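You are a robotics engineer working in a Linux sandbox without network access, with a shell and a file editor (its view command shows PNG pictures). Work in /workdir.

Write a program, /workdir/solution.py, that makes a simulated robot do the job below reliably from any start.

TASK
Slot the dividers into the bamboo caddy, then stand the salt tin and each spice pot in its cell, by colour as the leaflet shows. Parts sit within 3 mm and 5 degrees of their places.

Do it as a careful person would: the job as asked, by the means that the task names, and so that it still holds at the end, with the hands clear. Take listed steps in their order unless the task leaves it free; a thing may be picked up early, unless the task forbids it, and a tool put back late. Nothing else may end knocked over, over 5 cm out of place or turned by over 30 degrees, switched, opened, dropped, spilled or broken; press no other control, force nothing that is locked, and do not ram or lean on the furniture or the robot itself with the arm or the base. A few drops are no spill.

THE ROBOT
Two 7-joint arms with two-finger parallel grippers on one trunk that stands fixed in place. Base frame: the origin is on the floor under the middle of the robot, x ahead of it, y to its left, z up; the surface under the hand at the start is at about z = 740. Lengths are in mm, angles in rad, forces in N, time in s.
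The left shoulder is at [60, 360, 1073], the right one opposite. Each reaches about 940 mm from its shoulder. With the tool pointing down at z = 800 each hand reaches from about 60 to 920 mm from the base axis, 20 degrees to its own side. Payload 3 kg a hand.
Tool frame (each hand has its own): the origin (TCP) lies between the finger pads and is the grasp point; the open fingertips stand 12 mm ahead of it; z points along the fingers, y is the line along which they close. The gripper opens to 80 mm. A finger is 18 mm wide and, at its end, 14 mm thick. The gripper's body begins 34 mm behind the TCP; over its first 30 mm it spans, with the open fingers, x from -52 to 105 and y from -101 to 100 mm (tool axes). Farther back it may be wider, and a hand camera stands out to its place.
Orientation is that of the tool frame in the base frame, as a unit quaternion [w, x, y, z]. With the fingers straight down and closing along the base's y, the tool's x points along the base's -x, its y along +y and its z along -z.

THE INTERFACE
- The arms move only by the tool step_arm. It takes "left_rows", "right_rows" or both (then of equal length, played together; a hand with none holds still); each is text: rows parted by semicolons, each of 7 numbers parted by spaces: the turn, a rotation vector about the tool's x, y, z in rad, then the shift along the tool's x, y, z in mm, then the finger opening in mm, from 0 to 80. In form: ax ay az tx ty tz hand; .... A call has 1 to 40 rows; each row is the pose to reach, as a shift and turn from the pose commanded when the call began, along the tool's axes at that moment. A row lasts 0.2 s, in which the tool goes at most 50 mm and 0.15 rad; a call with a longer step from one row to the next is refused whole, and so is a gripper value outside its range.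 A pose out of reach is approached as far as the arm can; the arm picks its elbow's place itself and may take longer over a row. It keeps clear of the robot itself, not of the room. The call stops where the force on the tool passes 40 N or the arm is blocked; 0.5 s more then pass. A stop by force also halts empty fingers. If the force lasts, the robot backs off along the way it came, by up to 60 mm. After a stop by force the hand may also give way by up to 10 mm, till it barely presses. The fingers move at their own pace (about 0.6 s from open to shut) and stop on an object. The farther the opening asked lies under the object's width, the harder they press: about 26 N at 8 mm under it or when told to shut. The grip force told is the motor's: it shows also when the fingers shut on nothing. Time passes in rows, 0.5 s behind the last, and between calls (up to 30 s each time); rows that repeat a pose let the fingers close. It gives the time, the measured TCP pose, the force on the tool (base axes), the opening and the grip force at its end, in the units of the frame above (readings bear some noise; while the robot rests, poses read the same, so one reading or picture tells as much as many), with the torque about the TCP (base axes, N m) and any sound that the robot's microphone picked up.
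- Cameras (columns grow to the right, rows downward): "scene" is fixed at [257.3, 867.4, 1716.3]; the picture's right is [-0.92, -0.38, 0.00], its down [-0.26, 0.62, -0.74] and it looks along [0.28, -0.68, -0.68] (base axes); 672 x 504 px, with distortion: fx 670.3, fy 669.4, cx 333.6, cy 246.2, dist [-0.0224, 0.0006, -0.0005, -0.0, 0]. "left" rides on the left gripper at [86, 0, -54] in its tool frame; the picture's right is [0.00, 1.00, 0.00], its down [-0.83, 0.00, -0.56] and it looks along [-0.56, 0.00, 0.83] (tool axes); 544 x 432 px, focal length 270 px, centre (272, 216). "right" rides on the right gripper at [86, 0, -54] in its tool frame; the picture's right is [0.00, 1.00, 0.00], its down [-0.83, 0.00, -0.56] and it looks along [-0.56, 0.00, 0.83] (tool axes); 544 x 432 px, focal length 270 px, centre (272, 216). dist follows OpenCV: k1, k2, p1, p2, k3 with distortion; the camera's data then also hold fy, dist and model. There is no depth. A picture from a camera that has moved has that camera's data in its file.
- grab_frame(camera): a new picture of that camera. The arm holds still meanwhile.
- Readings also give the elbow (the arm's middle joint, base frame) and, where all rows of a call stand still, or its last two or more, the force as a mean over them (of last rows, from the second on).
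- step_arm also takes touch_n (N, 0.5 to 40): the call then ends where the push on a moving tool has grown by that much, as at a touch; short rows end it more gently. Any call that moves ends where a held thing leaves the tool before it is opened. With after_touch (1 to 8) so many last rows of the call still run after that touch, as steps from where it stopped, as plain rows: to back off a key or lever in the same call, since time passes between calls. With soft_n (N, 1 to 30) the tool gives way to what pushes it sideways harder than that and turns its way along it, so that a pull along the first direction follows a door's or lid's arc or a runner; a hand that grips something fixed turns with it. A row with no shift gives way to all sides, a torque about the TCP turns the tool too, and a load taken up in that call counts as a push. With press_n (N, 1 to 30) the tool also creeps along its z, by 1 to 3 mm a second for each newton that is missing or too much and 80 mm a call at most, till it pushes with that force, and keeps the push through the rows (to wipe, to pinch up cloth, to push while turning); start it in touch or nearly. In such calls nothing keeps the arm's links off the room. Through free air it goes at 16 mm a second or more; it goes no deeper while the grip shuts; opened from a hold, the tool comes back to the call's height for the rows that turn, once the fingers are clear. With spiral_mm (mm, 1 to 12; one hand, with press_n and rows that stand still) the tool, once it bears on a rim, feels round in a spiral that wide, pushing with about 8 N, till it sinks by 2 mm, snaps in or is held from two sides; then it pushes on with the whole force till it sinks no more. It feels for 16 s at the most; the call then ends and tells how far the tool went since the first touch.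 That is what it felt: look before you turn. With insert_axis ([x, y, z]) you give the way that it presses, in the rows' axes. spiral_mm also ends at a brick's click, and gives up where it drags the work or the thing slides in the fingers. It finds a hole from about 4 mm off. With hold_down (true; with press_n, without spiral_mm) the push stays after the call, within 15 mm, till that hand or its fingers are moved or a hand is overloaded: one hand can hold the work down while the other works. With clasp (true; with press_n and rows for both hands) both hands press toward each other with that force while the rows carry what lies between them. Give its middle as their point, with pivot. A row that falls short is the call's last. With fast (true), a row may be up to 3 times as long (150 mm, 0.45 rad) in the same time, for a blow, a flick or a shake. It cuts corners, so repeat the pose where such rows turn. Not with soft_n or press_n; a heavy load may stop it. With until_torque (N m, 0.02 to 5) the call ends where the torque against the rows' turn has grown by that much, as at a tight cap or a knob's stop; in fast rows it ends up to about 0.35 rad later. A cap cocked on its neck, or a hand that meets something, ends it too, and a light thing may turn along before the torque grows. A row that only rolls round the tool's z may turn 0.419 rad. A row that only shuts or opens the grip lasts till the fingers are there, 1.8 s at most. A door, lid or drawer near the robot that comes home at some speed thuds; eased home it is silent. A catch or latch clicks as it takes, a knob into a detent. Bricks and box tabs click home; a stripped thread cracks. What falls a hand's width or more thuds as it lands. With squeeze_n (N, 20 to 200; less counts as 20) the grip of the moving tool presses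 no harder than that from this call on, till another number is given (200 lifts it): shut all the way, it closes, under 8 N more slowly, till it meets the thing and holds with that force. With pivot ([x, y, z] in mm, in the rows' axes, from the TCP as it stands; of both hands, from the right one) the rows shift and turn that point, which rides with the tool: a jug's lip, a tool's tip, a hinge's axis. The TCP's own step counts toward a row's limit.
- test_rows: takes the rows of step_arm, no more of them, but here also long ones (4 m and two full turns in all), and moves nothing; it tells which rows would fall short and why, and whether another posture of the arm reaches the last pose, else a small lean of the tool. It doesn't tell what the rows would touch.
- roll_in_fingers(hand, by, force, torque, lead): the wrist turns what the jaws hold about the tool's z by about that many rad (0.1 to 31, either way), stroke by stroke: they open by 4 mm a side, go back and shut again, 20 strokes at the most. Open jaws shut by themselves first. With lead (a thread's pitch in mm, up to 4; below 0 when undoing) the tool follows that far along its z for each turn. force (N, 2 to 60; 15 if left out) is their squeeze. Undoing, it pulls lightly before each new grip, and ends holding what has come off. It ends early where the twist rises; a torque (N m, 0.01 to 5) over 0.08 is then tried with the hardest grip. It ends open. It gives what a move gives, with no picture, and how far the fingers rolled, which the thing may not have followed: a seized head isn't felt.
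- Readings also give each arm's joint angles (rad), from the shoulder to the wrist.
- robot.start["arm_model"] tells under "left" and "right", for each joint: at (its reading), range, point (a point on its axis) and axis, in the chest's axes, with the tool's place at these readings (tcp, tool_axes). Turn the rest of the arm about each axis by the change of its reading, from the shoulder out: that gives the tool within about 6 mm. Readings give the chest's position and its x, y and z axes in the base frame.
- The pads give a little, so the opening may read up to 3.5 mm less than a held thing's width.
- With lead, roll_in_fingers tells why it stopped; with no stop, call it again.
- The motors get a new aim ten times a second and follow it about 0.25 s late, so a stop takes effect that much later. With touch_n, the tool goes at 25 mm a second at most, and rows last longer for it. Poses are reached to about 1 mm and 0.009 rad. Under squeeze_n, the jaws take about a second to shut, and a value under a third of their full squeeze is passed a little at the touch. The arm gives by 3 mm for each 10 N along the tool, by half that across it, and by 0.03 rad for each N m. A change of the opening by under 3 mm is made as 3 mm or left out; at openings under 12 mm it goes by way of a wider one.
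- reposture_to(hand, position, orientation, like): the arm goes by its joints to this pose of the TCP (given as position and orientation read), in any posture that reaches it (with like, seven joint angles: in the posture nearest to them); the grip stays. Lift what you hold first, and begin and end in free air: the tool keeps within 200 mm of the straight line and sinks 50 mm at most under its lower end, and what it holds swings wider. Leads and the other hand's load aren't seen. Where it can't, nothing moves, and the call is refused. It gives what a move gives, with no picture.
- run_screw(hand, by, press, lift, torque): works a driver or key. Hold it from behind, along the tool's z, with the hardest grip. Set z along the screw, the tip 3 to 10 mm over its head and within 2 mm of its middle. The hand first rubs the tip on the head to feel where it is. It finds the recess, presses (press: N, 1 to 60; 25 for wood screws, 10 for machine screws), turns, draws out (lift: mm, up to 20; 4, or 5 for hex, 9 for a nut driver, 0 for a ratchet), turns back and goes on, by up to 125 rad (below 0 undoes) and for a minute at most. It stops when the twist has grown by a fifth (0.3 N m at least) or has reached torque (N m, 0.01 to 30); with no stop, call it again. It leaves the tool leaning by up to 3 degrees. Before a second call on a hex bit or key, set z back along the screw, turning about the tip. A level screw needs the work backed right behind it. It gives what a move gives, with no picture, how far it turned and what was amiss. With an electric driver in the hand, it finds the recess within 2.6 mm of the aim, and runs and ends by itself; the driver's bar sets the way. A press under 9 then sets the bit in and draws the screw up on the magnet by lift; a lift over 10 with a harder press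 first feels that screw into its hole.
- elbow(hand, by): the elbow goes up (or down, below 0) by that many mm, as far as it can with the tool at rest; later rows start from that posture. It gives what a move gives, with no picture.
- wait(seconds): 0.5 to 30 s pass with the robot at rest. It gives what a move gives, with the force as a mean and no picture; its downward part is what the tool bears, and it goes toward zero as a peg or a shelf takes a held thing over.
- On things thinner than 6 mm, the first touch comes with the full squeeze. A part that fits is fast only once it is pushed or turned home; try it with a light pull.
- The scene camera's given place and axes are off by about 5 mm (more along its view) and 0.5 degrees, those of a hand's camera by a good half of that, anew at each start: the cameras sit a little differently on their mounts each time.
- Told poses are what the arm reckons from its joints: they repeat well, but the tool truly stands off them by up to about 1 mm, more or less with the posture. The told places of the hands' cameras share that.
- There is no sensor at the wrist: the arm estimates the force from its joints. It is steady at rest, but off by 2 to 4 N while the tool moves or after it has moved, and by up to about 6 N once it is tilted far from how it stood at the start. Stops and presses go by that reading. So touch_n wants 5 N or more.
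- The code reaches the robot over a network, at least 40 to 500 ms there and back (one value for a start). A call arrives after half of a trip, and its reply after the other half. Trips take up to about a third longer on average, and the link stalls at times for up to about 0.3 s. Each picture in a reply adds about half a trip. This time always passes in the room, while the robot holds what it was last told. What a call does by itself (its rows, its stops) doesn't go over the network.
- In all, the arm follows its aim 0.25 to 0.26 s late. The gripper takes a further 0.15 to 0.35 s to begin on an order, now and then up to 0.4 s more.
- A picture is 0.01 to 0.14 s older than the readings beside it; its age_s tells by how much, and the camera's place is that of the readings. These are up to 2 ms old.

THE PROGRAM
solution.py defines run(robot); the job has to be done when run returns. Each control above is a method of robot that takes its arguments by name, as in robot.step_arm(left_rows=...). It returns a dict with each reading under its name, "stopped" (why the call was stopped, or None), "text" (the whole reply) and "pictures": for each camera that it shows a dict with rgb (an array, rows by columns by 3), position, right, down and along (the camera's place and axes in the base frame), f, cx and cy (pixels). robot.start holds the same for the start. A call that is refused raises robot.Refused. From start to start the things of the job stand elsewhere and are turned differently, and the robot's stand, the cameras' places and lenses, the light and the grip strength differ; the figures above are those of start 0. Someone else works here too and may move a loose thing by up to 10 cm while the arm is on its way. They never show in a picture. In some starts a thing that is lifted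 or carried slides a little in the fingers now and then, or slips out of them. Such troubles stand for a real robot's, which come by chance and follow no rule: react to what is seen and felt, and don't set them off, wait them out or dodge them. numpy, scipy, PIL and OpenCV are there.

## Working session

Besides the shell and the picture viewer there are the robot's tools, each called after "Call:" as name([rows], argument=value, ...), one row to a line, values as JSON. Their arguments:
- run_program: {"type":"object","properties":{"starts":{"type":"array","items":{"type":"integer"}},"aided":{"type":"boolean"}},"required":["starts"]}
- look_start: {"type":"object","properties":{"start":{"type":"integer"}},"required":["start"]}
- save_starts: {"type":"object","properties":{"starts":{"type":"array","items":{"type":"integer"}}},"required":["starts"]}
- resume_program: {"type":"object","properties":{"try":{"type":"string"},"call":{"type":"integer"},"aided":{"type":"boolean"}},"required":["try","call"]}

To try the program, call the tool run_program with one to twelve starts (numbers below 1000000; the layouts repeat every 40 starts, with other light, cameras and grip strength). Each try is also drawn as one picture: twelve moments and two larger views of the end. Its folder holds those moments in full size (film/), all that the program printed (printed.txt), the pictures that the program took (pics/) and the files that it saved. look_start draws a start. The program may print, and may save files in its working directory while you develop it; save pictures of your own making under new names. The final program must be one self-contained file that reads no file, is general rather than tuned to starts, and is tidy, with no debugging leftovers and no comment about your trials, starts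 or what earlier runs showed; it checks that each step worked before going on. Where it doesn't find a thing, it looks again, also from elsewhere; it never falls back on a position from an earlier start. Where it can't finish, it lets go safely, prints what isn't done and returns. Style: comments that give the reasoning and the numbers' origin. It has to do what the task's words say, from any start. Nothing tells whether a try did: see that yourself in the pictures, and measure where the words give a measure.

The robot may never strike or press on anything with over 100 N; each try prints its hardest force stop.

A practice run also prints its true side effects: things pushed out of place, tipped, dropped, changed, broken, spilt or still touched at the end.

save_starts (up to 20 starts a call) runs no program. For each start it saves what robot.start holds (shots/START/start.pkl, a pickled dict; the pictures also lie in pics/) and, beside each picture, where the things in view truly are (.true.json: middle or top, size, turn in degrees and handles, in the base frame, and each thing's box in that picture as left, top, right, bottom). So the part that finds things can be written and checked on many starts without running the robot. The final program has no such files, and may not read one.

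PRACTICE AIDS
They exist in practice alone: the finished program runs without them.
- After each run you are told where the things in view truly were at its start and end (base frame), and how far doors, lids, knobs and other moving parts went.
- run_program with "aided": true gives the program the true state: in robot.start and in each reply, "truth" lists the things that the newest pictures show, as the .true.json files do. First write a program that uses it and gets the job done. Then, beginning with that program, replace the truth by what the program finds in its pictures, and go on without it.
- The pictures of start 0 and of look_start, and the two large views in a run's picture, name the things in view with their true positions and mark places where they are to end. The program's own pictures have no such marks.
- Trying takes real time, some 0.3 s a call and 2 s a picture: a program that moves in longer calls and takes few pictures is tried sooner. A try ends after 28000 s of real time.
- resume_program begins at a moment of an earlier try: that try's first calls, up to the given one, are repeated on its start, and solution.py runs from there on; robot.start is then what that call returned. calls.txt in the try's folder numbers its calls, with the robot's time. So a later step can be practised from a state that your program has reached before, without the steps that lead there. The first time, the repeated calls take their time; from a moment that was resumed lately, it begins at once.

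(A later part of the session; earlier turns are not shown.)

```bash
cd /workdir && cat parts/60_job.py
```

```text
# ----------------------------------------------------------------------------
# The job
# ----------------------------------------------------------------------------

ATTEMPTS = 10        # for each part,
STEPS = 24           # and so many steps in all; taking it and putting it in are two
PLAY = 0.5           # between a divider's end and the bottom of its groove
LEAD = 6.0           # how much sooner one end of a divider goes in than the other
# Spreads of a held part's pose, in its own frame: between the pads it can slide and turn, but
# hardly shift sideways. A divider is seen in its plane by one camera and across it by the other.
IN_FINGERS = (6, 0.3, 6, 0.005, 0.1, 0.005)
IN_PLANE = (8, 1e-3, 8, 1e-5, 0.15, 1e-5)
ACROSS = (1e-3, 0.5, 1e-3, 1e-5, 1e-5, 0.004)
TOLERANCE = 3.0      # of a part's place, from the task


class Job:
    def __init__(self, robot):
        self.arms = [Arm(robot, hand) for hand in HANDS]
        self.active = self.arms[0]
        self.bench = Bench()
        self.caddy = self.bench.caddy
        self.surveyed = self.inspected = False
        self.misses = 0          # how often the part in hand has failed to go in

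    # -- getting about --

    def other(self, arm):
        return self.arms[arm is self.arms[0]]

    def tall(self):
        leaflet = self.bench.leaflet
        return [] if leaflet.place is None else [(LEAFLET.hull, leaflet.place)]

    def other_body(self, arm):
        return body_of(self.other(arm), self.other(arm).tool)

    def way(self, arm, goal):
        return route(arm, goal, self.tall() + self.other_body(arm))

    def go(self, arm, goal):
        waypoints = self.way(arm, goal)
        if waypoints is None:
            raise Trouble(f"the {arm.hand} arm has no free way")
        arm.move(*waypoints)

    def park(self, arm):
        home = hand_pose((350, 430 * arm.side, HIGH_Z))
        if apart(arm.tool, home)[0] > 10:
            self.go(arm, home)

    def take_turn(self, arm):
        """Get the other arm out of the way. A carry across the table may wind a joint up by 1 rad."""
        self.park(self.other(arm))
        self.active = arm
        if arm.load is None:
            arm.unwind(1.0)

    def rise(self, arm):
        """Go straight up, slowly enough to draw a part out from between others."""
        arm.move(lifted(arm, arm.aim), step=15)

    # -- looking --

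    def look(self, arm):
        """Take a picture, and see how a pot or the tin sits in the fingers."""
        if arm.load and not arm.holds():
            raise Trouble(f"the {arm.load.name} has slipped from the fingers")
        picture = arm.look()
        if arm.load:
            if arm.load.kind not in DIVIDERS:
                self.measure_load(arm, picture, IN_FINGERS, 6)
            picture.blockers.append((arm.load.kind.shape, arm.tool @ arm.held))
        elif self.other(arm).pinches():
            picture.blockers.append(self.other_body(arm)[0])
        return picture

    def measure_load(self, arm, picture, spread, doubt):
        """Fit the held part, which may have slid down in the fingers or swung about them."""
        guess, grip = arm.tool @ arm.held, inverse(arm.held)
        slips = [pose((x, 0, z)) @ grip @ pose(turn=(0, swing, 0)) @ arm.held
                 for x, z, swing in ((0, -6, 0), (0, -12, 0), (-7, 0, 0), (7, 0, 0), (0, 0, -0.2), (0, 0, 0.2))]
        found = self.bench.measure(arm.load, [picture], doubt, guess, spread, guess, () if spread is ACROSS else slips)
        if found.support > GOOD_SUPPORT:
            arm.held = inverse(arm.tool) @ found.place
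        return found.support > GOOD_SUPPORT

    def overview(self, arm):
        pictures = []
        for x in (600, 400):
            self.go(arm, hand_pose((x, 240 * arm.side, 1070)))
            pictures.append(self.look(arm))
        return pictures

    def views(self, arm, point, spins, distance, **options):
        """Pictures of a point with the hand spun by these angles, as far as the arm can take them."""
        self.take_turn(arm)
        pictures = []
        for spin in spins:
            tool = viewpoint(arm, point, spin, distance, self.tall(), **options)
            if tool is not None:
                self.go(arm, tool)
                pictures.append(self.look(arm))
        return pictures

    def calibrate(self, arm):
        """Find the camera's true seat from three views of the caddy, with the hand spun between them."""
        pictures = self.views(arm, apply(self.caddy.place, (0, 0, RIM)), np.radians((50, -25, -100)) * arm.side, 260)
        if len(pictures) < 2:
            raise Trouble(f"the {arm.hand} camera cannot get a view of the caddy")
        # The views cannot tell the camera's height from the caddy's, but the caddy is known to stand on the table.
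        before, guess = arm.camera.error, on_table(*self.caddy.place[:2, 3], yaw_of(self.caddy.place))
        found = fit(CADDY.shape, "wood", guess, pictures, self.bench.shapes(self.caddy), doubt=10, calibrate=True)
        if found.support < 0.8:       # less would mean that it stood differently in one of the views
            arm.camera.error = before
            raise Trouble("the caddy is not where it was")
        self.caddy.place = found.place
        return pictures

    def survey(self):
        """Find everything from above, then calibrate both hand cameras on the caddy."""
        bench = self.bench
        for thing in bench.things:
            thing.place = None
        pictures = [picture for arm in self.arms for picture in self.overview(arm)]
        for thing in bench.things:        # as yet the two cameras' edges may agree no better than chance
            if not bench.find(thing, pictures, 0.3, 0) and thing in (self.caddy, bench.leaflet):
                raise Trouble(f"the {thing.name} has not been found")
        close = [picture for arm in self.arms[::-1] for picture in self.calibrate(arm)]
        bench.face_caddy(close)
        bench.leaflet.place = bench.measure(bench.leaflet, pictures).place
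        if bench.take_stock(pictures, ()):
            self.look_again(self.caddy.place[:3, 3])
        bench.read_leaflet(pictures + close)
        bench.map_table(pictures)
        self.surveyed = True

    def face_divider(self, part):
        """Settle from close by which way round a divider is. The short one's tab shows only from the side."""
        arm = min(self.arms, key=lambda arm: np.linalg.norm(part.place[:3, 3] - arm.shoulder))
        centre = apply(part.place, part.kind.shape.centre)
        across = (yaw_of(part.place) - arm.bearing(centre)) % np.pi - np.pi / 2
        pictures = self.views(arm, centre, [across * 0.8], 190, slant=0.65)
        guesses, turns = [part.place], [np.eye(4), HALF_TURN]
        if part.lies():       # then either edge may be its top, and off the holder it most likely lies flat
            turns += [turn @ pose((0, 0, part.kind.height), (np.pi, 0, 0)) for turn in turns]
            if clearance([(part.kind.hull, part.squared(floored=True))], self.bench.holder) > -2:
                guesses.append(part.squared(floored=True))
        fits = [self.bench.measure(part, pictures, 7, guess @ turn) for guess in guesses for turn in turns if pictures]
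        found = max(fits, key=lambda found: found.support, default=None)
        if found is None or found.support < GOOD_SUPPORT:
            raise Trouble(f"the {part.name} is not where it was")
        part.place = found.place

    def look_again(self, point):
        """Look round a point, and over the whole table if something is still missing then."""
        held = [arm.load for arm in self.arms]
        pictures = self.views(self.active, point, np.radians((20, -70)) * self.active.side, 330)
        if not pictures or self.bench.take_stock(pictures, held):
            for arm in (self.other(self.active), self.active):
                self.take_turn(arm)
                pictures += self.overview(arm)
            self.bench.take_stock(pictures, held)

    # -- taking hold --

    def grasp(self, thing, arm, grip):
        """Close the fingers on a thing, looking at it from above and again between the fingers.
        Gives its pose in the tool's frame."""
        arm.span, arm.opening = grip.span, grip.span + grip.margin
        self.go(arm, lifted(arm, shifted(thing.squared() @ grip.tool, (0, 0, 50))))
        self.bench.confirm(thing, [self.look(arm)])
        tool = thing.squared() @ grip.tool
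        if clearance(body_of(arm, tool), self.other_body(arm)[:1]) < 3:       # the robot keeps only its arms apart
            raise Trouble(f"the other hand is too near the {thing.name}")
        arm.move(at_height(tool, arm.aim[2, 3]))
        if arm.feel_down(tool[2, 3]) > 3:
            raise Trouble(f"something is in the way of the {thing.name}")
        # From here a divider is seen end on, which tells little of its place along its length.
        self.bench.confirm(thing, [self.look(arm)], 3, (0.01, 5, 0.01, 1e-4, 1e-4, 0.05) if thing.kind in DIVIDERS else None)
        tool = thing.squared() @ grip.tool
        if apart(arm.tool, tool)[0] > 1.5:
            arm.move(tool)
        # The more of a lying divider's thin edges they get, the better; with too little they would ride up on it.
        if thing.lies() and arm.feel_down(tool[2, 3] - 10, step=1.5) > 10.5:
            raise Trouble(f"the fingers do not get down beside the {thing.name}")
        arm.set_grip(0)
        if not arm.holds():
            arm.set_grip(grip.span + grip.margin)
            raise Trouble(f"the grip on the {thing.name} is wrong")
        # The fingers have drawn the thing to their middle; along them it sits as it was seen.
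        miss = twist(inverse(arm.tool) @ tool)
        return pose(miss[:3] * (1, 0, 1), miss[3:] * (0, 1, 0)) @ inverse(grip.tool)

    def take(self, part, arm, grip):
        arm.held, arm.load = self.grasp(part, arm, grip), part
        arm.bite, self.active, self.misses = arm.width, arm, 0

    def pick(self, part, arm, grip):
        self.take_turn(arm)
        self.take(part, arm, grip)
        self.misses = int(arm.pinches() and abs(part.slant()) > 0.12)       # pinched askew, it is not fit to hand over
        part.origin, part.place, part.seated, part.tried = part.place, None, False, []
        self.rise(arm)

    def let_go(self, arm, margin):
        part = arm.load
        arm.set_grip(arm.span + margin)
        arm.load, part.place = None, arm.tool @ arm.held
        self.rise(arm)

    # -- putting in --

    def tool_for(self, arm, inside):
        """The tool pose that has the load at this pose in the caddy."""
        return self.caddy.place @ inside @ inverse(arm.held)

    def lower(self, arm, inside):
        """Line the load up over a pose in the caddy, then feel down to it."""
        tool = self.tool_for(arm, inside)
        arm.move(at_height(tool, arm.aim[2, 3]))
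        if arm.feel_down(tool[2, 3]) > 3:
            raise Trouble(f"the {arm.load.name} has met something over the rim")

    def press_home(self, arm, seat, allowed):
        """Sink until the floor bears the load. At 10 N the arm gives 3 mm, so it aims that much deeper."""
        left = arm.feel_down(self.tool_for(arm, seat)[2, 3] - 3, 10, 2) - 3
        if left > allowed:
            raise Trouble(f"the {arm.load.name} is stuck {left:.0f} mm over its seat")

    def stand(self, arm, seat):
        """Stand a pot or the tin in its cell, which leaves it 2 or 3 mm a side."""
        over = shifted(seat, (0, 0, RIM - FLOOR + 7))
        self.lower(arm, over)
        self.bench.confirm(self.caddy, [self.look(arm)], 3)
        arm.move(self.tool_for(arm, over))
        arm.centre(arm.held[:3, 3], apply(self.caddy.place, seat[:3, 3]))
        # Nothing can stop it between rim and floor: an early touch there means that it has slid.
        self.press_home(arm, seat, (RIM - FLOOR) / 2)

    def post_watcher(self, arm, seat):
        """Bring the other hand to where it sees the divider go in, and is not in this hand's way."""
        watcher, over = self.other(arm), shifted(seat, (0, 0, RIM - FLOOR))
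        hands = [body_of(arm, tool)[0] for tool in (self.tool_for(arm, over), self.tool_for(arm, seat), arm.tool)]
        room = 45 + 15 * self.misses       # the robot keeps its hands 45 mm apart; each miss calls for another view
        for post in watch_posts(watcher, arm, self.caddy.place @ over, hands[:1] + self.bench.obstacles()):
            if clearance(body_of(watcher, post), hands, room) >= room and can_hover(watcher, post, self.tall()):
                waypoints = self.way(watcher, post)
                if waypoints and watcher.passes(waypoints, arm, shifted(self.tool_for(arm, seat), (0, 0, -15))):
                    return watcher.move(*waypoints)
        raise Trouble(f"the {watcher.hand} hand has nowhere to watch from")

    def side_view(self, arm):
        """The other hand's picture of the work, with its pose corrected to agree with the caddy."""
        picture = self.other(arm).look()
        picture.blockers.append((hand_shape(round(arm.width)), arm.tool))
        picture.blockers += [(arm.load.kind.shape, arm.tool @ arm.held)] if arm.load else []
        found = self.bench.measure(self.caddy, [picture], 3, spread=(2, 2, 2, 0.005, 0.005, 0.005))
        if found.support < GOOD_SUPPORT:
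            raise Trouble("the caddy is not where it was")
        picture.told = self.caddy.place @ inverse(found.place) @ picture.told
        del picture.blockers[2:]
        return picture

    def watch(self, arm):
        """Measure a held divider against the caddy, which each picture shows too, so that the
        errors of cameras and arms drop out. Gives its pose in the caddy."""
        own = self.look(arm)
        self.bench.confirm(self.caddy, [own], 3)
        side = self.side_view(arm)
        if not any(self.measure_load(arm, side, IN_PLANE, doubt) for doubt in (4, 12)):
            raise Trouble(f"the {arm.load.name} cannot be made out in the fingers")
        del own.blockers[1:]
        self.measure_load(arm, own, ACROSS, 1)
        return inverse(self.caddy.place) @ arm.tool @ arm.held

    def slot(self, arm, seat):
        """Slot a divider in, one end before the other.

        It has half a millimetre of play, less than the arm's steps in place and turn add up to,
        and an end that catches only swivels it in the fingers, with too little force to be felt.
        So each end is centred by itself, and the other hand's camera sees whether both are in.
        """
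        half = arm.load.kind.shape.size[0] / 2
        tilt = min(LEAD / (2 * half), 0.05)

        def tilted(end, depth, gap):
            """The pose that has this end's lower corner so far under the rim and from its groove's bottom."""
            return seat @ pose((end * (half + PLAY - gap), 0, RIM - FLOOR - depth), (0, -tilt, 0)) @ pose((-end * half, 0, 0))

        def enter(end, gap):
            corner, inside = (end * half, 0, 0), tilted(end, 4, gap)
            arm.centre(apply(arm.held, corner), apply(self.caddy.place @ inside, corner))
< truncated lines 294-321 >
...DIVIDERS else 2):
            return self.set_down(arm, itertools.chain(self.stopovers(part), bench.free_spots(part)))
        self.misses += 1
        seat = inverse(self.caddy.place) @ tool @ arm.held
        bench.confirm(self.caddy, [self.look(arm)])
        (self.slot if part.kind in DIVIDERS else self.stand)(arm, seat)
        self.let_go(arm, RELEASE)
        part.place, part.seated = self.caddy.place @ seat, True
        pictures = [self.look(arm)]
        bench.confirm(self.caddy, pictures)
        # Half a millimetre is left for the error of measurement.
        self.check_seat(part, pictures + ([self.side_view(arm)] if part.kind in DIVIDERS else []), TOLERANCE - 0.5)

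    def check_seat(self, part, pictures, allowed):
        """See that a part sits in its place. If not, it counts as loose again, to be taken anew.

        No part can be turned by 5 degrees in its cell or grooves, so only its place is judged:
        a divider's at both ends, as one of them may stand high.
        """
        if part.kind in DIVIDERS:
            spread, points = (1, 0.3, 4, 0.002, 0.03, 0.002), box(part.kind.shape.size[0] * np.array([-0.5, 0.5]), (0,), (20,))
        else:
            spread, points = (4, 4, 1, 0.01, 0.01, 0.05 if part.kind is TIN else 1e-3), part.kind.shape.centre[None]
        found = self.bench.measure(part, pictures, 3, spread=spread)
        miss = np.linalg.norm(apply(found.place, points) - apply(part.place, points), axis=1).max()
        # Walnut against walnut, and black against a shaded cell, show only about half of their edges.
        if found.support < 0.4 or miss > allowed:
            part.place, part.seated = found.place if found.support > GOOD_SUPPORT else None, False
            raise Trouble(f"the {part.name} does not sit in its place")

    # -- getting round what has fallen over or is out of reach --

    def stopovers(self, part):
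        """Poses on the table from which a part gets on: upright ones from which a hand can take
        it to its seat, and then, for a pot, lying ones from which it can be stood up."""
        spots = list(itertools.islice(self.bench.free_spots(part), 12 if part.kind is POT else 60))       # or 15 spots in 4 turns
        obstacles, upright = self.bench.obstacles(part), None
        for place in spots:
            if plan_carry(self.arms, part.kind, place, self.bench.goal_of(part), obstacles):
                upright = place if upright is None else upright
                yield place
        for spot, yaw in itertools.product(spots if part.kind is POT and upright is not None else (), np.radians((90, 45, 135, 0, 180))):
            place = spot @ pose(turn=(0, 0, yaw)) @ rest_pose(POT, "lying")       # at 90 degrees its cap points ahead
            if plan_carry(self.arms, POT, place, upright, obstacles):
                yield place

    def set_down(self, arm, places):
        """Put the load down at the first of these poses that the hand can reach."""
        part, grip = arm.load, Grip(inverse(arm.held), arm.span)
        self.take_turn(arm)
        tools = (best_tool(arm, part.kind, place, grip, APPROACH, self.bench.obstacles())[0] for place in places)
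        tool = next((tool for tool in tools if tool is not None), None)
        if tool is None:
            raise Trouble(f"there is no room to put the {part.name} down")
        place = tool @ arm.held
        self.go(arm, lifted(arm, tool))
        self.look(arm)
        tool = place @ inverse(arm.held)
        arm.move(at_height(tool, arm.aim[2, 3]))
        early = tool[2, 3] + part.kind.tip_depth + 4       # where it would touch if it hung by the very fingertips
        # A divider that dangles may touch even sooner, with its far end. Drawn aside, it swings level.
        draws = 6 if part.kind in DIVIDERS else 0
        while arm.feel_down(early) > 3:
            if draws == 0:
                raise Trouble(f"something is under the {part.name}")
            arm.move(shifted(arm.aim, unit((tool - place)[:3, 3] * (1, 1, 0)) * part.kind.shape.radius / 4), step=5)
            draws -= 1
        arm.feel_down(tool[2, 3] - 3, step=1.5)
        self.let_go(arm, APPROACH)
        if part.kind in DIVIDERS:       # it may have slid far along its length, which a fit would not show
            part.place = None
            self.look_again(place[:3, 3])

    def rest_load(self, arm):
        """Put the load down on the bare table, or else where it came from. A pinched divider
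        is laid so that the next pinch can hold it out."""
        part, bench = arm.load, self.bench

        def handy(place):
            plan = plan_pinch(self.arms, part.kind, place, bench.obstacles())
            return plan and can_offer(plan[0], plan[1].tool)

        spots = list(bench.free_spots(part, LYING if arm.pinches() else ("standing",)))
        origin = shifted(part.origin, (0, 0, HOLDER_FLOOR * arm.pinches()))
        self.set_down(arm, itertools.chain(filter(handy, spots) if arm.pinches() else (), spots, [origin]))

    def hand_over(self, giver):
        """Turn a pinched divider upright and have the other hand take it by its faces.

        That has to be done in the air: turned so, the gripper reaches 100 mm under its fingers.
        Where it fails, the divider is laid on the table, to be pinched better from there.
        """
        part, taker = giver.load, self.other(giver)
        aside = hand_pose((500, 200 * giver.side, HIGH_Z), -0.7 * giver.side)
        for yaw in np.radians((90, 75, 60)) if self.misses == 0 and can_offer(giver, inverse(giver.held)) else ():
            # The hand points level across the table, near enough for the other one to lean either way.
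            offer = hand_pose((500, -50 * giver.side, 1030), -yaw * giver.side, -np.pi / 2, giver.side * np.pi / 2)
            hand = [(hand_shape(round(giver.span + RELEASE)), offer @ pose((room, 0, 0))) for room in (-5, 5)]
            plan = plan_carry([taker], part.kind, offer @ giver.held, offer @ giver.held, hand)
            if plan:
                self.go(giver, aside)
                if giver.reposture(offer):
                    break
        else:
            return self.rest_load(giver)
        self.misses += 1
        try:
            if not giver.holds():
                raise Trouble(f"the {part.name} has slipped from the fingers")
            part.place = giver.tool @ giver.held
            self.take(part, *plan)
            giver.load = None
            giver.set_grip(giver.span + RELEASE)
            giver.slide(-50 * offer[:3, 2], 15)
        finally:
            part.place = None
            taker.slide((0, 0, 60), 15)
            self.park(taker)
            giver.reposture(aside)

    def drag(self, part, arm, tool, shift):
        """Press the fingertips on a lying divider and draw it along. At the tool pose they stand 8 mm over it."""
        self.take_turn(arm)
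        arm.opening = RELEASE
        self.go(arm, lifted(arm, tool))
        part.drags += 1
        if arm.feel_down(tool[2, 3] + 5) > 3 or arm.feel_down(tool[2, 3] - 12, step=1.5) > 9:
            raise Trouble(f"something is in the way of the {part.name}")
        arm.slide(shift, 4, press_n=TOUCH)
        self.rise(arm)
        arm.opening, part.place = FULL_OPENING, None
        self.look_again(tool[:3, 3] + shift)

    def make_room(self, part):
        """Where the hand does not fit round a part, take a neighbour away, or else drag a lying divider clear."""
        bench, kind = self.bench, part.kind
        start, obstacles, part.tried = part.squared(), bench.obstacles(part), []

        def is_free(*gone):
            left = bench.obstacles(part, *gone)
            return plan_pinch(self.arms, kind, start, left) if part.lies() else plan_carry(self.arms, kind, start, start, left)

        # The palm needs 100 mm. If the hand should fit as it is, only what is close to the fingers can be to blame.
        near = bench.neighbours(part, 30 if is_free() else 100)
        groups = (group for size in (1, 2, 3) for group in itertools.combinations(near, size) if is_free(*group))
        for other in itertools.chain.from_iterable(groups):
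            for goal in (bench.goal_of(other), other.squared()):
                plan = plan_carry(self.arms, other.kind, other.squared(), goal, bench.obstacles(other))
                if plan:
                    return self.pick(other, *plan)
        # If three drags have not freed it, it is caught on something. Pressed near its middle, it does not swing round.
        for shift in bench.ways_out(part) if part.lies() and part.drags < 3 else ():
            if all(plan_pinch(self.arms, kind, shifted(start, share * shift), obstacles) for share in (1, 0.8)):
                presses = [(cost + abs(grip.tool[0, 3]), Grip(grip.tool @ pose((0, 0, -10)), 0, RELEASE)) for cost, grip in pinches(kind)]
                plan = plan_carry(self.arms, kind, start, shifted(start, shift), obstacles, sorted(presses, key=lambda way: way[0]))
                if plan:
                    return self.drag(part, plan[0], start @ plan[1].tool, shift)
        raise Trouble(f"neither hand can take the {part.name}", part)

    def draw_caddy(self, part):
        """Draw the caddy nearer by its front wall, just so far that a hand reaches this part's seat."""
        bench, caddy = self.bench, self.caddy
        loose = bench.obstacles(caddy, *bench.seated())[:-1]
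        for distance, angle in itertools.product(range(20, 130, 8), (0, 0.4, -0.4, 0.8, -0.8)):
            shift = -distance * np.array([np.cos(angle), np.sin(angle), 0])
            drawn, goal = shifted(caddy.place, shift), shifted(bench.goal_of(part), shift)
            if (clearance([(CADDY.hull, drawn)], loose) > 8
                    and plan_carry(self.arms, part.kind, goal, goal, [(CADDY.hull, drawn)] + self.tall())):
                break
        else:
            raise Trouble(f"neither hand reaches the seat of the {part.name}")
        plan = plan_carry(self.arms, CADDY, caddy.place, caddy.place, bench.obstacles(caddy))
        if plan is None:
            raise Trouble("neither hand can take hold of the caddy")
        arm = plan[0]
        self.take_turn(arm)
        held = self.grasp(caddy, *plan)
        arm.slide(shift, 4, touch_n=15)
        arm.set_grip(arm.span + RELEASE)
        bench.set_place(caddy, arm.tool @ held)
        self.rise(arm)
        bench.confirm(caddy, [self.look(arm)])

    def advance(self, part):
        """Take a part one step on: into its seat if that can be done, else to where it can."""
        bench, kind = self.bench, part.kind
        if self.active.load:
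            return self.put(self.active)
        if part.place is None:
            raise Trouble(f"the {part.name} has not been found")
        if part.lies() or kind is SHORT:
            self.face_divider(part)
        start, goal, obstacles = part.squared(), bench.goal_of(part), bench.obstacles(part)
        plan = plan_carry(self.arms, kind, start, goal, obstacles)
        if plan is None and plan_carry(self.arms, kind, goal, goal, obstacles) is None:
            return self.draw_caddy(part)
        if part.lies():
            plan = plan_pinch(self.arms, kind, start, obstacles + part.tried)
            if plan:
                part.tried.append((pads_shape(round(plan[1].span + RELEASE)), start @ plan[1].tool))
        elif plan is None and plan_carry(self.arms, kind, start, start, obstacles):
            plans = (plan_carry(self.arms, kind, start, stopover, obstacles) for stopover in self.stopovers(part))
            plan = next(filter(None, plans), None)
        self.pick(part, *plan) if plan else self.make_room(part)

    # -- the whole --

    def recover(self, thing):
        """Get clear of the work, and find out how things stand now."""
        arm = self.active
        point = at_height(arm.tool if thing is None else thing.place, TABLE_Z + 20)[:3, 3]
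        arm.set_grip(arm.opening)
        if arm.width < 2:        # shut on nothing
            arm.load = None
        elif arm.load and not arm.holds():        # it sits otherwise now, but must not be dropped
            arm.span = arm.width
        for each in self.arms:
            each.unwind()
        self.rise(arm)
        if arm.load is None:
            arm.opening = FULL_OPENING
        elif self.bench.measure(self.caddy, [self.look(arm)]).support > 0.8:
            return
        if self.surveyed:
            self.look_again(point)

    def persist(self, done, step):
        """Repeat a step until done, recovering after each trouble. Gives whether it got there."""
        steps, cause = 0, None
        for attempt in range(ATTEMPTS):
            try:
                if attempt:
                    self.recover(cause)
                while steps < STEPS and not done():
                    steps += 1
                    step()
                break
            except Trouble as trouble:
                print(f"Trouble: {trouble}.")
                cause = trouble.thing
        return done()

    def inspect(self):
        """Look at the filled caddy from above, in case something has been disturbed since it went in."""
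        pictures = self.views(self.active, apply(self.caddy.place, (0, 0, RIM)), np.radians((20, -70)) * self.active.side, 260)
        self.bench.confirm(self.caddy, pictures)
        for part in self.bench.parts[len(self.bench.dividers):]:
            self.check_seat(part, pictures, TOLERANCE)
        self.inspected = True

    def finish(self):
        """Fill the caddy and inspect it. A part that the inspection finds amiss goes in anew."""
        part = next((part for part in self.bench.parts if not part.seated), None)
        self.advance(part) if part else self.inspect()

    def work(self):
        if not self.persist(lambda: self.surveyed, self.survey):
            return
        for part in self.bench.parts:
            if not self.persist(lambda: part.seated, lambda: self.advance(part)):
                return
        self.persist(lambda: self.inspected, self.finish)

    def clear_up(self):
        """Put down what is still held, and get the hands clear."""
        self.persist(lambda: self.active.load is None, lambda: self.rest_load(self.active))
        for arm in self.arms:
            try:
                if arm.load:       # as a last resort, on whatever lies under it
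                    arm.feel_down(TABLE_Z + 15)
                    self.let_go(arm, APPROACH)
                self.park(arm)
            except Trouble as trouble:
                print(f"Not parked: {trouble}.")


def run(robot):
    job = Job(robot)
    job.work()
    job.clear_up()
    undone = [part.name for part in job.bench.parts if not part.seated]
    if undone:
        print("Not done. Not in the caddy:", ", ".join(undone))
    else:
        print("Done." if job.inspected else "All parts are in, but the last look could not confirm it.")
```

```bash
cd /workdir && sed -n 290,325p parts/60_job.py; cat parts/50_plan.py
```

```text
        def enter(end, gap):
            corner, inside = (end * half, 0, 0), tilted(end, 4, gap)
            arm.centre(apply(arm.held, corner), apply(self.caddy.place @ inside, corner))
            arm.feel_down(self.tool_for(arm, inside)[2, 3], step=2)

        self.post_watcher(arm, seat)
        self.lower(arm, tilted(-1, -14, 1.3))
        self.watch(arm)
        self.lower(arm, tilted(-1, -3, 1.3))
        self.watch(arm)
        enter(-1, 1.3)
        enter(1, 0.7)       # the first end now all but touches, which leaves this one all the play
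        if apply(self.watch(arm), box((-half, half), (0,), (0,)))[:, 2].max() > RIM - 2:
            raise Trouble(f"the {arm.load.name} has caught on the rim")
        if arm.load.kind is SHORT:       # it keeps to its groove's bottom, so that its inner end clears the long one
            seat = seat @ pose((-PLAY, 0, 0))
        arm.move(self.tool_for(arm, shifted(seat, (0, 0, RIM - FLOOR - 10))), step=2, touch_n=10)
        self.press_home(arm, seat, TOLERANCE)

    def put(self, arm):
        """Put the load into its seat, or down on the table if this grip does not get it there."""
        part, bench = arm.load, self.bench
        self.take_turn(arm)
        if arm.pinches():
            return self.hand_over(arm)
        if not bench.is_due(part):       # it was only in the way
            return self.rest_load(arm)
        tool, _ = best_tool(arm, part.kind, bench.goal_of(part), Grip(inverse(arm.held), arm.span), RELEASE, bench.obstacles())
        if tool is not None:
            self.go(arm, lifted(arm, tool))
        if tool is None or arm.dangles() or self.misses > (4 if part.kind in DIVIDERS else 2):
            return self.set_down(arm, itertools.chain(self.stopovers(part), bench.free_spots(part)))
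        self.misses += 1
        seat = inverse(self.caddy.place) @ tool @ arm.held
        bench.confirm(self.caddy, [self.look(arm)])
# ----------------------------------------------------------------------------
# Planning: which hand takes a thing how, and by which way it gets there
# ----------------------------------------------------------------------------

# Hands and loads travel 30 mm over the tallest thing of the job, a pot in its cell, wherever
# the things were last seen: someone may have moved one into the way.
SAFE_Z = TABLE_Z + FLOOR + POT.height + 30
ROOM = 16.0          # more clearance than this is not worth any effort
APPROACH = 24.0      # the fingers come down this much wider than a part, 12 mm a side
RELEASE = 9.0        # and open by this much to let go; the next cap is 22 mm away, a finger 14 thick
STEEPEST = np.radians(52)        # leaning farther, the wrist comes too near the table

# A way to hold a part: the tool's pose in the part's frame, the width between the fingers,
# and how much wider than that they come down.
Grip = collections.namedtuple("Grip", "tool span margin", defaults=[APPROACH])


def clearance(body, obstacles, enough=ROOM):
    """The least gap between two lists of (shape, pose), up to enough."""
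    least = enough
    for (shape, place), (other, where) in itertools.product(body, obstacles):
        into = inverse(where) @ place
        for solid, points in ((other, apply(into, shape.points)), (shape, apply(inverse(into), other.points))):
            near = points[(np.abs(points - solid.centre) < solid.size / 2 + least).all(1)]
            if len(near):
                least = min(least, solid.gap(near).min())
    return least


def body_of(arm, tool):
    """The hand at this pose, with what it holds."""
    hand = [(hand_shape(round(arm.opening if arm.load is None else arm.span)), tool)]
    return hand + ([(arm.load.kind.hull, tool @ arm.held)] if arm.load else [])


def lifted(arm, tool):
    """The pose straight above, if need be, at which hand and load are over SAFE_Z."""
    lowest = min(apply(place, shape.corners)[:, 2].min() for shape, place in body_of(arm, tool))
    if arm.dangles():
        lowest = tool[2, 3] - 2 * arm.load.kind.shape.radius
    return shifted(tool, (0, 0, max(0.0, SAFE_Z - lowest)))


def route(arm, goal, tall):
    """Waypoints up, across and down to the goal, or None. To pass the tall obstacles, the hand draws back or rises."""
    ends = [lifted(arm, arm.aim), lifted(arm, goal)]
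    needed = min(clearance(body_of(arm, end), tall) for end in ends) - 2
    for back, rise in ((0, 0), (60, 0), (0, 60), (130, 0), (60, 120), (200, 60), (130, 190)):
        detour = [shifted(end, (-back, 0, rise)) for end in ends] if back or rise else []
        points = [arm.aim, ends[0], *detour, ends[1], goal]
        path = [tool for start, end in itertools.pairwise(points[1:-1]) for tool in arm.line(start, end)]
        if all(arm.stretch(tool) < FULL_STRETCH and arm.bend(tool) < BEND_RANGE - 0.1
               and clearance(body_of(arm, tool), tall) > needed for tool in path):
            return [end for start, end in itertools.pairwise(points) if not np.allclose(start, end)]
    return None


def strain(arm, tool, spare):
    """A cost for working near the limits of an arm; a pitch of 10 degrees costs 1."""
    level = abs(tool[2, 1]) < 0.13 and -tool[2, 2] > np.cos(STEEPEST)       # the fingers close level, from above
    if not (level and arm.reaches(tool, spare) and arm.reaches(shifted(tool, (0, 0, 120)))):
        return np.inf
    return 3 * max(0, (arm.stretch(tool) - FULL_STRETCH + 45) / 37) ** 2 + (arm.roll(tool) / 2.2) ** 4


def best_tool(arm, kind, place, grip, margin, obstacles):
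    """Of the tool poses that have a part at this place in this grip, the best, and its cost.

    The fingers stand open by the margin. Wide open they forgive a miss, so then the arm may
    stretch all the way.
    """
    tools = [place @ pose(turn=(0, 0, turn)) @ grip.tool for turn in kind.turns]
    costs = [strain(arm, tool, SPARE if margin < APPROACH else 0) for tool in tools]
    best, least = None, np.inf
    for cost, tool in sorted(zip(costs, tools), key=lambda pair: pair[0]):
        if cost >= least:
            break
        hand = [(hand_shape(round(grip.span + margin)), tool)]
        gap = clearance(hand, obstacles)
        cost += 5 * (1 - gap / ROOM) ** 2
        if cost < least and gap > 1.5 and clearance(hand, [(kind.hull, place)]) > 2:
            best, least = tool, cost
    return best, least


def tip_length(pitch):
    """How far the fingers' lowest corner lies under the TCP."""
    return 12 * np.cos(pitch) + 9 * abs(np.sin(pitch))


@functools.cache
def grips(kind):
    """The ways to hold a part, as (cost, Grip), cheapest first.

    Pitching the hand about the line along which it closes keeps the pads flat on the part
    and adds up to 120 mm of reach. The steep pitches serve for a pot that has fallen over.
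    """
    found = []
    steepest = 90 if kind is POT else 40
    for degrees, along in itertools.product(range(-steepest, steepest + 1, 10), kind.grip_spots):
        pitch = np.radians(degrees)
        for flip in (0, np.pi) if kind in (SHORT, CADDY) else (0,):
            tool = hand_pose((along, kind.grip_line, kind.height - kind.tip_depth + tip_length(pitch)), flip, pitch)
            found.append((abs(degrees / 10) ** 1.4 + abs(along) / 12, Grip(tool, kind.width)))
    if kind in DIVIDERS:       # where a fallen one leans on it, only its top is free
        found += [(cost + 30, grip._replace(tool=shifted(grip.tool, (0, 0, 10)))) for cost, grip in found]
    if kind is POT:       # by its body it cannot go into its cell, but to where its cap is free
        for degrees, side, z in itertools.product(range(50, 171, 20), (-1, 1), (14, 30, 46)):
            found.append((30 + abs(degrees - 90) / 20, Grip(hand_pose((0, 0, z), 0, np.radians(degrees) * side), kind.shape.size[0])))
    return sorted(found, key=lambda pair: pair[0])


@functools.cache
def pinches(kind):
    """The ways to take a lying divider by its long edges, with the fingertips just under its upper face.

    The fingers open little, to fit between the holder's clips. Leaning toward the divider's
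    middle, the hand leaves the most room for the other one.
    """
    found = []
    for (rank, x), face, flip, degrees in itertools.product(enumerate(kind.pinch_spots), (-1, 1), (0, np.pi), range(-30, 31, 10)):
        pitch = np.radians(degrees)
        tool = pose((x, 0, kind.height / 2), (face * np.pi / 2, 0, 0)) @ hand_pose((0, 0, tip_length(pitch) + 1), flip, pitch)
        found.append((3 * rank + 8 * (tool[0, 2] * x > 0.1) + abs(degrees / 10) ** 1.4, Grip(tool, kind.height, RELEASE)))
    return sorted(found, key=lambda pair: pair[0])


def plan_carry(arms, kind, start, goal, obstacles, ways=None):
    """The best arm and Grip for taking a part from start to goal, or None."""
    best, least = None, np.inf
    for (cost, grip), arm in itertools.product(ways or grips(kind), arms):
        if cost >= least:
            break
        tool, to_pick = best_tool(arm, kind, start, grip, grip.margin, obstacles)
        if cost + to_pick < least:
            total = cost + to_pick + best_tool(arm, kind, goal, grip, RELEASE, obstacles)[1]
            if total < least:
                best, least = (arm, grip._replace(tool=inverse(start) @ tool)), total
    return best


def can_offer(arm, tool):
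    """Whether an arm can hold a divider out upright in this pinch. Its hand then points at the other
    arm, and the last joint has the range for that only with the camera toward the trunk."""
    return tool[2, 1] * arm.side < -0.5


def plan_pinch(arms, kind, place, obstacles):
    """An arm and Grip for a lying divider, or None. If possible it is one for holding it out."""
    arms = sorted(arms, key=lambda arm: np.linalg.norm(place[:3, 3] - arm.shoulder))
    plans = (plan_carry([arm], kind, place, place, obstacles, [way for way in pinches(kind) if can_offer(arm, way[1].tool) == handy])
             for handy, arm in itertools.product((True, False), arms))
    return next(filter(None, plans), None)


def looking_at(arm, point, distance, yaw, lean, spin=0.0, slant=0.42):
    """The tool pose from which the camera sees the point at this slant to the tool's z.

    The part of the picture that the fingers leave free lies about 0.42 rad off the tool's z.
    """
    seen_at = arm.camera.told_seat[:3, 3] + distance * np.array([-np.sin(slant), 0, np.cos(slant)])
    return lifted(arm, hand_pose(point, yaw, -lean, spin) @ pose(-seen_at))


def can_hover(arm, tool, tall):
    return arm.reaches(tool) and arm.stretch(tool) < FULL_STRETCH - 20 and clearance(body_of(arm, tool), tall) >= ROOM


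def viewpoint(arm, point, spin, distance, tall, slant=0.42):
    """A pose for looking down at a point, or None. The hand leans out only as far as the reach demands."""
    tools = (looking_at(arm, point, distance, arm.bearing(point), lean, spin, slant) for lean in np.radians((0, 10, 20, 30, 40)))
    return next((tool for tool in tools if can_hover(arm, tool, tall)), None)


def watch_posts(arm, worker, place, blockers):
    """Poses from which to watch the worker's divider at this place from the side, best first.

    They lie as low as is safe, to see under the hand that works, and at least 25 degrees to this
    arm's side of the other, for straight behind a hand lies its forearm. The best show the most
    of the upright edges, which tell where the divider is along its length.
    """
    shape = worker.load.kind.shape
    uprights = apply(place, shape.points[np.abs(shape.tangents[:, 2]) > 0.9])
    centre = apply(place, shape.centre)
    posts = []
    for distance, degrees in itertools.product(range(230, 451, 20), range(-60, 61, 10)):
        yaw = arm.bearing(centre) + np.radians(degrees)
        if arm.side * (worker.bearing(centre) - yaw) < np.radians(25):
            continue
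        tool = looking_at(arm, centre, distance, yaw, np.radians(45), slant=0.7)
        eye, shown = apply(tool, arm.camera.told_seat[:3, 3]), np.ones(len(uprights), bool)
        for other, where in blockers:
            shown &= ~other.hides(apply(inverse(where), eye), apply(inverse(where), uprights), 2)
        posts.append((shown.mean() * np.sin(yaw - yaw_of(place)) ** 2 / distance * (1 - (degrees / 130) ** 2), tool))
    return [tool for _, tool in sorted(posts, key=lambda post: -post[0])]
```

```bash
cd /workdir && cat parts/55_bench.py
```

```text
# ----------------------------------------------------------------------------
# What is where
# ----------------------------------------------------------------------------

HALF_TURN = pose(turn=(0, 0, np.pi))
# A thing that is where it is thought to be shows 70 to 100 % of its edge points, and chance
# edges in a cluttered picture give about 30 %.
GOOD_SUPPORT, FULL_SUPPORT = 0.6, 0.85
POT_COLOURS = ("black", "blue", "red", "yellow", "green", "orange")
# The pots' cells in the leaflet's order: beside the tin first, then the front row.
POT_CELLS = ((-90, 30), (90, 30), (-90, -30), (-30, -30), (30, -30), (90, -30))
# The leaflet's last panel shows the caddy from above: its middle on the sheet, and its scale.
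PLAN_MIDDLE, PLAN_SCALE = np.array([101, 0, 45]), 0.512
PATCH = 48           # half the side of the squares in which the table is checked for foreign things


def seat_at(x, y, degrees=0):
    return pose((x, y, FLOOR), (0, 0, np.radians(degrees)))


DIVIDER_SEATS = ((LONG, seat_at(0, 0)), (CROSS, seat_at(-60, 0, 90)), (CROSS, seat_at(60, 0, 90)), (SHORT, seat_at(0, -28.75, 90)))


@functools.cache
def caddy_with(seated):
    """The caddy with those dividers that are seated, which tell its place where its ends are hidden."""
    inside = itertools.compress(DIVIDER_SEATS, seated)
    return Shape(caddy_pieces() + [apply(seat, piece) for kind, seat in inside for piece in kind.shape.pieces])


class Thing:
    def __init__(self, name, kind, colour, seat=None):
        self.name, self.kind, self.colour = name, kind, colour
        self.seat = seat         # the pose in the caddy that it is to have
        self.place = None        # its pose when last seen; None while it is held or not found
        self.origin = None       # where it was last picked up
        self.seated = False
        self.tried = []          # the pads' (shape, pose) wherever they have failed to pinch it
        self.drags = 0           # how often it has been dragged

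    def lies(self):
        return self.kind in DIVIDERS and lean_of(self.place) > np.pi / 4

    def slant(self):
        """How far a divider is rolled about its length from upright or flat."""
        return wrap(4 * np.arctan2(self.place[2, 1], self.place[2, 2])) / 4 if self.kind in DIVIDERS else 0.0

    def squared(self, floored=False):
        """Its pose as the fingers are to take it: without slant, and if it lies, as low as
        its lower edge, or floored, flat on the table."""
        centre = pose(self.kind.shape.centre)
        place = self.place @ centre @ pose(turn=(-self.slant(), 0, 0))
        if self.lies():
            z = TABLE_Z if floored else place[2, 3] - self.kind.height / 2 * abs(np.sin(self.slant()))
            place = at_height(place, max(z, TABLE_Z + self.kind.width / 2))
        return place @ inverse(centre)

    def spread(self):
        """How it may rest now, if it is not just where it was."""
        return TUMBLED if self.kind in DIVIDERS and self.origin is not None else None


class Bench:
    """The things of the job, and how to find them in pictures."""

    def __init__(self):
        self.caddy, self.leaflet = Thing("caddy", CADDY, "wood"), Thing("leaflet", LEAFLET, None)
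        self.dividers = [Thing(name + " divider", kind, "walnut", seat)
                         for name, (kind, seat) in zip(("long", "left cross", "right cross", "short"), DIVIDER_SEATS)]
        self.tin = Thing("salt tin", TIN, None, seat_at(0, 30))
        self.pots = [Thing(colour + " pot", POT, colour) for colour in POT_COLOURS]
        # In this order things are sought: each explains away what a later one might be taken for.
        self.things = [self.caddy, self.tin, *self.pots, self.leaflet, *self.dividers]
        self.holder = []         # the (shape, pose) of its plate and clips, once those are known
        self.bare = []           # places on the table with nothing foreign on them

    @property
    def parts(self):
        """In the leaflet's order."""
        return [*self.dividers, self.tin, *self.pots]

    def seated(self):
        return [part for part in self.parts if part.seated]

    def is_due(self, part):
        """Whether the leaflet's steps before this part's are done. Parts of one kind make one step."""
        return all(other.seated or other.kind is part.kind for other in self.parts[:self.parts.index(part)])

    def known(self, but):
        return [thing for thing in self.things if thing.place is not None and thing not in but]

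    def shapes(self, *but):
        return [(thing.kind.shape, thing.place) for thing in self.known(but)]

    def obstacles(self, *but):
        return [(thing.kind.hull, thing.place) for thing in self.known(but)] + self.holder + [(TABLE, np.eye(4))]

    def neighbours(self, part, reach):
        """The loose parts within reach of a part that a hand can take away in one go, nearest first."""
        gaps = {other: clearance([(part.kind.hull, part.squared())], [(other.kind.hull, other.place)], reach)
                for other in self.known([part, self.caddy, self.leaflet, *self.seated()]) if not other.lies()}
        return sorted((other for other in gaps if gaps[other] < reach), key=gaps.get)

    def goal_of(self, part):
        return self.caddy.place @ part.seat

    def set_place(self, thing, place):
        """Note where a thing is. What is seated rides with the caddy."""
        for part in self.seated() if thing is self.caddy else ():
            part.place = place @ inverse(thing.place) @ part.place
        thing.place = place

    def measure(self, thing, pictures, doubt=5.0, guess=None, spread=None, frame=None, nudges=()):
        """Fit a thing near where it was last seen, by its colour first. While the fit is poor,
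        try by edges alone, and from the guess changed by each of the nudges."""
        guess = thing.place if guess is None else guess
        frame = pose(guess[:3, 3], (0, 0, yaw_of(guess))) if frame is None else frame
        if spread is None:        # the turn of an upright pot does not show
            spread = STANDING[:5] + (1e-3 if thing.kind is POT and abs(guess[2, 2]) > 0.9 else STANDING[5],)
        shape, others = thing.kind.shape, self.shapes(thing)
        if thing is self.caddy:
            seated = tuple(divider.seated for divider in self.dividers)
            shape, others = caddy_with(seated), self.shapes(thing, *itertools.compress(self.dividers, seated))
            nudges = [pose((x, 0, 0)) for x in (-6, 6)]       # its long edges fit anywhere along it
        fits = []
        for nudge, colour in itertools.product((np.eye(4), *nudges), dict.fromkeys((thing.colour, None))):
            fits.append(fit(shape, colour, guess @ nudge, pictures, others, spread, frame, doubt))
            if fits[-1].support > FULL_SUPPORT:
                break
        return max(fits, key=lambda found: found.support)

    def confirm(self, thing, pictures, doubt=5.0, spread=None):
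        found = self.measure(thing, pictures, doubt, spread=spread)
        if found.support < (0.72 if thing is self.caddy else GOOD_SUPPORT) or found.count < 20:
            raise Trouble(f"the {thing.name} is not where it was")
        self.set_place(thing, found.place)

    def find(self, thing, pictures, support=0.5, count=60):
        """Seek a thing all over the table. Once the work has begun, a part may have fallen over,
        and one that has been carried may have come down on the caddy. A pot's outline has about
        85 points; with a part of them, at a picture's edge, it could be taken to lie any way."""
        def convinces(found):
            return found and found.likeness > 0.2 and found.support > support and found.count > count

        kind, rests, spread = thing.kind, ["racked" if thing.kind in DIVIDERS else "standing"], STANDING
        if thing in self.parts and any(part.origin is not None for part in self.parts):
            rests += {POT: ["lying", "upside down"], TIN: ["lying"]}.get(kind, LYING)
            spread = TUMBLED if kind in DIVIDERS else STANDING
        colour, riders = ("bamboo", self.seated()) if thing is self.caddy else (thing.colour, [])
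        found = search(kind, colour, pictures, self.shapes(thing, *riders), [rest_pose(kind, rest) for rest in rests], spread)
        if thing.origin is not None and not (convinces(found) and found.support > 0.75):
            perched = search(kind, colour, pictures, self.shapes(thing, self.caddy), perches(kind), PERCHED, self.caddy.place)
            found = max(filter(convinces, (found, perched)), key=lambda found: found.support, default=None)
        if not convinces(found):
            return False
        if thing is self.caddy and thing.place is not None and found.place[:2, 0] @ thing.place[:2, 0] < 0:
            found.place = found.place @ HALF_TURN        # it has been moved, but hardly turned round
        self.set_place(thing, found.place)
        return True

    def take_stock(self, pictures, held):
        """Check every loose thing that these pictures should show, and seek those that are gone.
        Gives the things that are still missing."""
        missing = []
        for thing in self.things:
            if thing.seated or thing in held:
                continue
            found = self.measure(thing, pictures, spread=thing.spread()) if thing.place is not None else None
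            if found and found.support > GOOD_SUPPORT and found.count > 50:
                if any(picture.project(apply(found.place, thing.kind.shape.centre))[1] for picture in pictures):
                    self.set_place(thing, found.place)       # one end alone would not tell how it is turned
            elif found is None or (found.expected > 100 and found.support <= GOOD_SUPPORT and thing is not self.leaflet):
                missing.append(thing)       # a glimpse in one picture is too little to give up a known place
        for thing in missing:
            if thing is not self.caddy:       # its last place still tells which side is its front
                thing.place = None
        return [thing for thing in missing if not self.find(thing, pictures)]

    def face_caddy(self, pictures):
        """Settle which long wall is the front: it has a groove in the middle, which shows dark."""
        def brightness(xs, side):
            points = apply(self.caddy.place, box(xs, (59 * side,), (RIM,)))
            return np.mean([sample(picture.hsv, picture.project(points)[0])[:, 2] for picture in pictures])

        front, back = (brightness((-1.5, 0, 1.5), side) / brightness((-14, -11, 11, 14), side) for side in (-1, 1))
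        if abs(front - back) < 0.15:          # the groove is about half as bright as the rim
            raise Trouble("the caddy's front cannot be told from its back")
        if back < front:
            self.caddy.place = self.caddy.place @ HALF_TURN

    def colour_shares(self, patches, colours, pictures, but=()):
        """How much of each patch of points shows each colour, leaving out what known things cover."""
        hits, counts = np.zeros((len(patches), len(colours))), np.ones((len(patches), 1))
        for picture in pictures:
            pixels, seen = picture.project(np.array(patches))
            seen = seen * sample(picture.uncovered(self.shapes(*but)), pixels)
            counts[:, 0] += seen.sum(1)
            hits += np.stack([(seen * sample(picture.mask(colour), pixels)).sum(1) for colour in colours], axis=1)
        return hits / counts

    def read_leaflet(self, pictures):
        """Give each pot the cell that the leaflet shows in its colour."""
        disc = box((-4, 0, 4), (0,), (-4, 0, 4))        # the printed caps are 19 mm wide
        patches = [apply(self.leaflet.place @ SHEET, PLAN_MIDDLE + PLAN_SCALE * np.array([x, 0, y]) + disc) for x, y in POT_CELLS]
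        shares = self.colour_shares(patches, [pot.colour for pot in self.pots], pictures, [self.leaflet])
        cells, pots = linear_sum_assignment(-shares)
        if (shares[cells, pots] < 0.5).sum() > 1:       # five cells settle the sixth
            raise Trouble("the leaflet cannot be read")
        self.pots = [self.pots[index] for index in pots]
        for pot, cell in zip(self.pots, POT_CELLS):
            pot.seat = seat_at(*cell)

    def map_table(self, pictures):
        """Note where the holder is, and where the table is bare in the part that the arms reach with ease."""
        long, *others = (divider.place for divider in self.dividers)
        if long is not None:      # the plate's middle lies 45 mm from the long divider, toward the others
            side = np.sign(sum(apply(inverse(long), place[:3, 3])[1] for place in others if place is not None))
            self.holder = [(HOLDER, at_height(long, TABLE_Z) @ pose((0, 45 * side, 0)))]
        self.holder += [(divider.kind.clips, divider.place) for divider in self.dividers if divider.place is not None]
        cells = sorted(itertools.product(range(385, 700, 35), range(-210, 526, 35)), key=lambda xy: np.hypot(xy[0] - 540, xy[1]))
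        patch = box(range(-PATCH, PATCH + 1, 8), range(-PATCH, PATCH + 1, 8), (0,))
        shares = self.colour_shares([apply(on_table(*cell), patch) for cell in cells], ["table"], pictures)
        self.bare = [on_table(*cell) for cell, (share,) in zip(cells, shares) if share > 0.95]

    def free_spots(self, part, rests=("standing",)):
        """Poses on the table where a part may stay for a while, with room for the fingers round it."""
        others, middles = self.obstacles(part)[:-1], np.array([spot[:2, 3] for spot in self.bare])
        for spot, yaw, rest in itertools.product(self.bare, np.arange(0, 2 * np.pi / len(part.kind.turns), np.pi / 2), rests):
            place = spot @ pose(turn=(0, 0, yaw)) @ rest_pose(part.kind, rest)
            from_bare = np.abs(apply(place, part.kind.hull.corners)[:, None, :2] - middles).max(2).min(1)
            if from_bare.max() < PATCH and clearance([(part.kind.hull, place)], others, 32) >= 32:
                yield place

    def ways_out(self, part):
        """The shifts by which a lying divider can slide without meeting anything, shortest first."""
        place, hull = part.squared(), part.kind.hull
        over_plate = apply(part.place, hull.centre)[2] - TABLE_Z - HOLDER_FLOOR
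        if over_plate > part.kind.width:       # it rests on the clips, and would take the holder along
            return
        others = [other for other in self.obstacles(part)[:-1] if over_plate < 0 or other[0] is not HOLDER]
        least = [min(clearance([(hull, place)], [other]), 4) - 1 for other in others]
        for distance, angle in itertools.product(range(20, 121, 20), yaw_of(place) + np.arange(16) * np.pi / 8):
            shift = distance * np.array([np.cos(angle), np.sin(angle), 0])
            way = [(hull, shifted(place, share * shift)) for share in np.linspace(0, 1, distance // 10 + 1)]
            if all(clearance(way, [other]) >= gap for other, gap in zip(others, least)):
                yield shift
```

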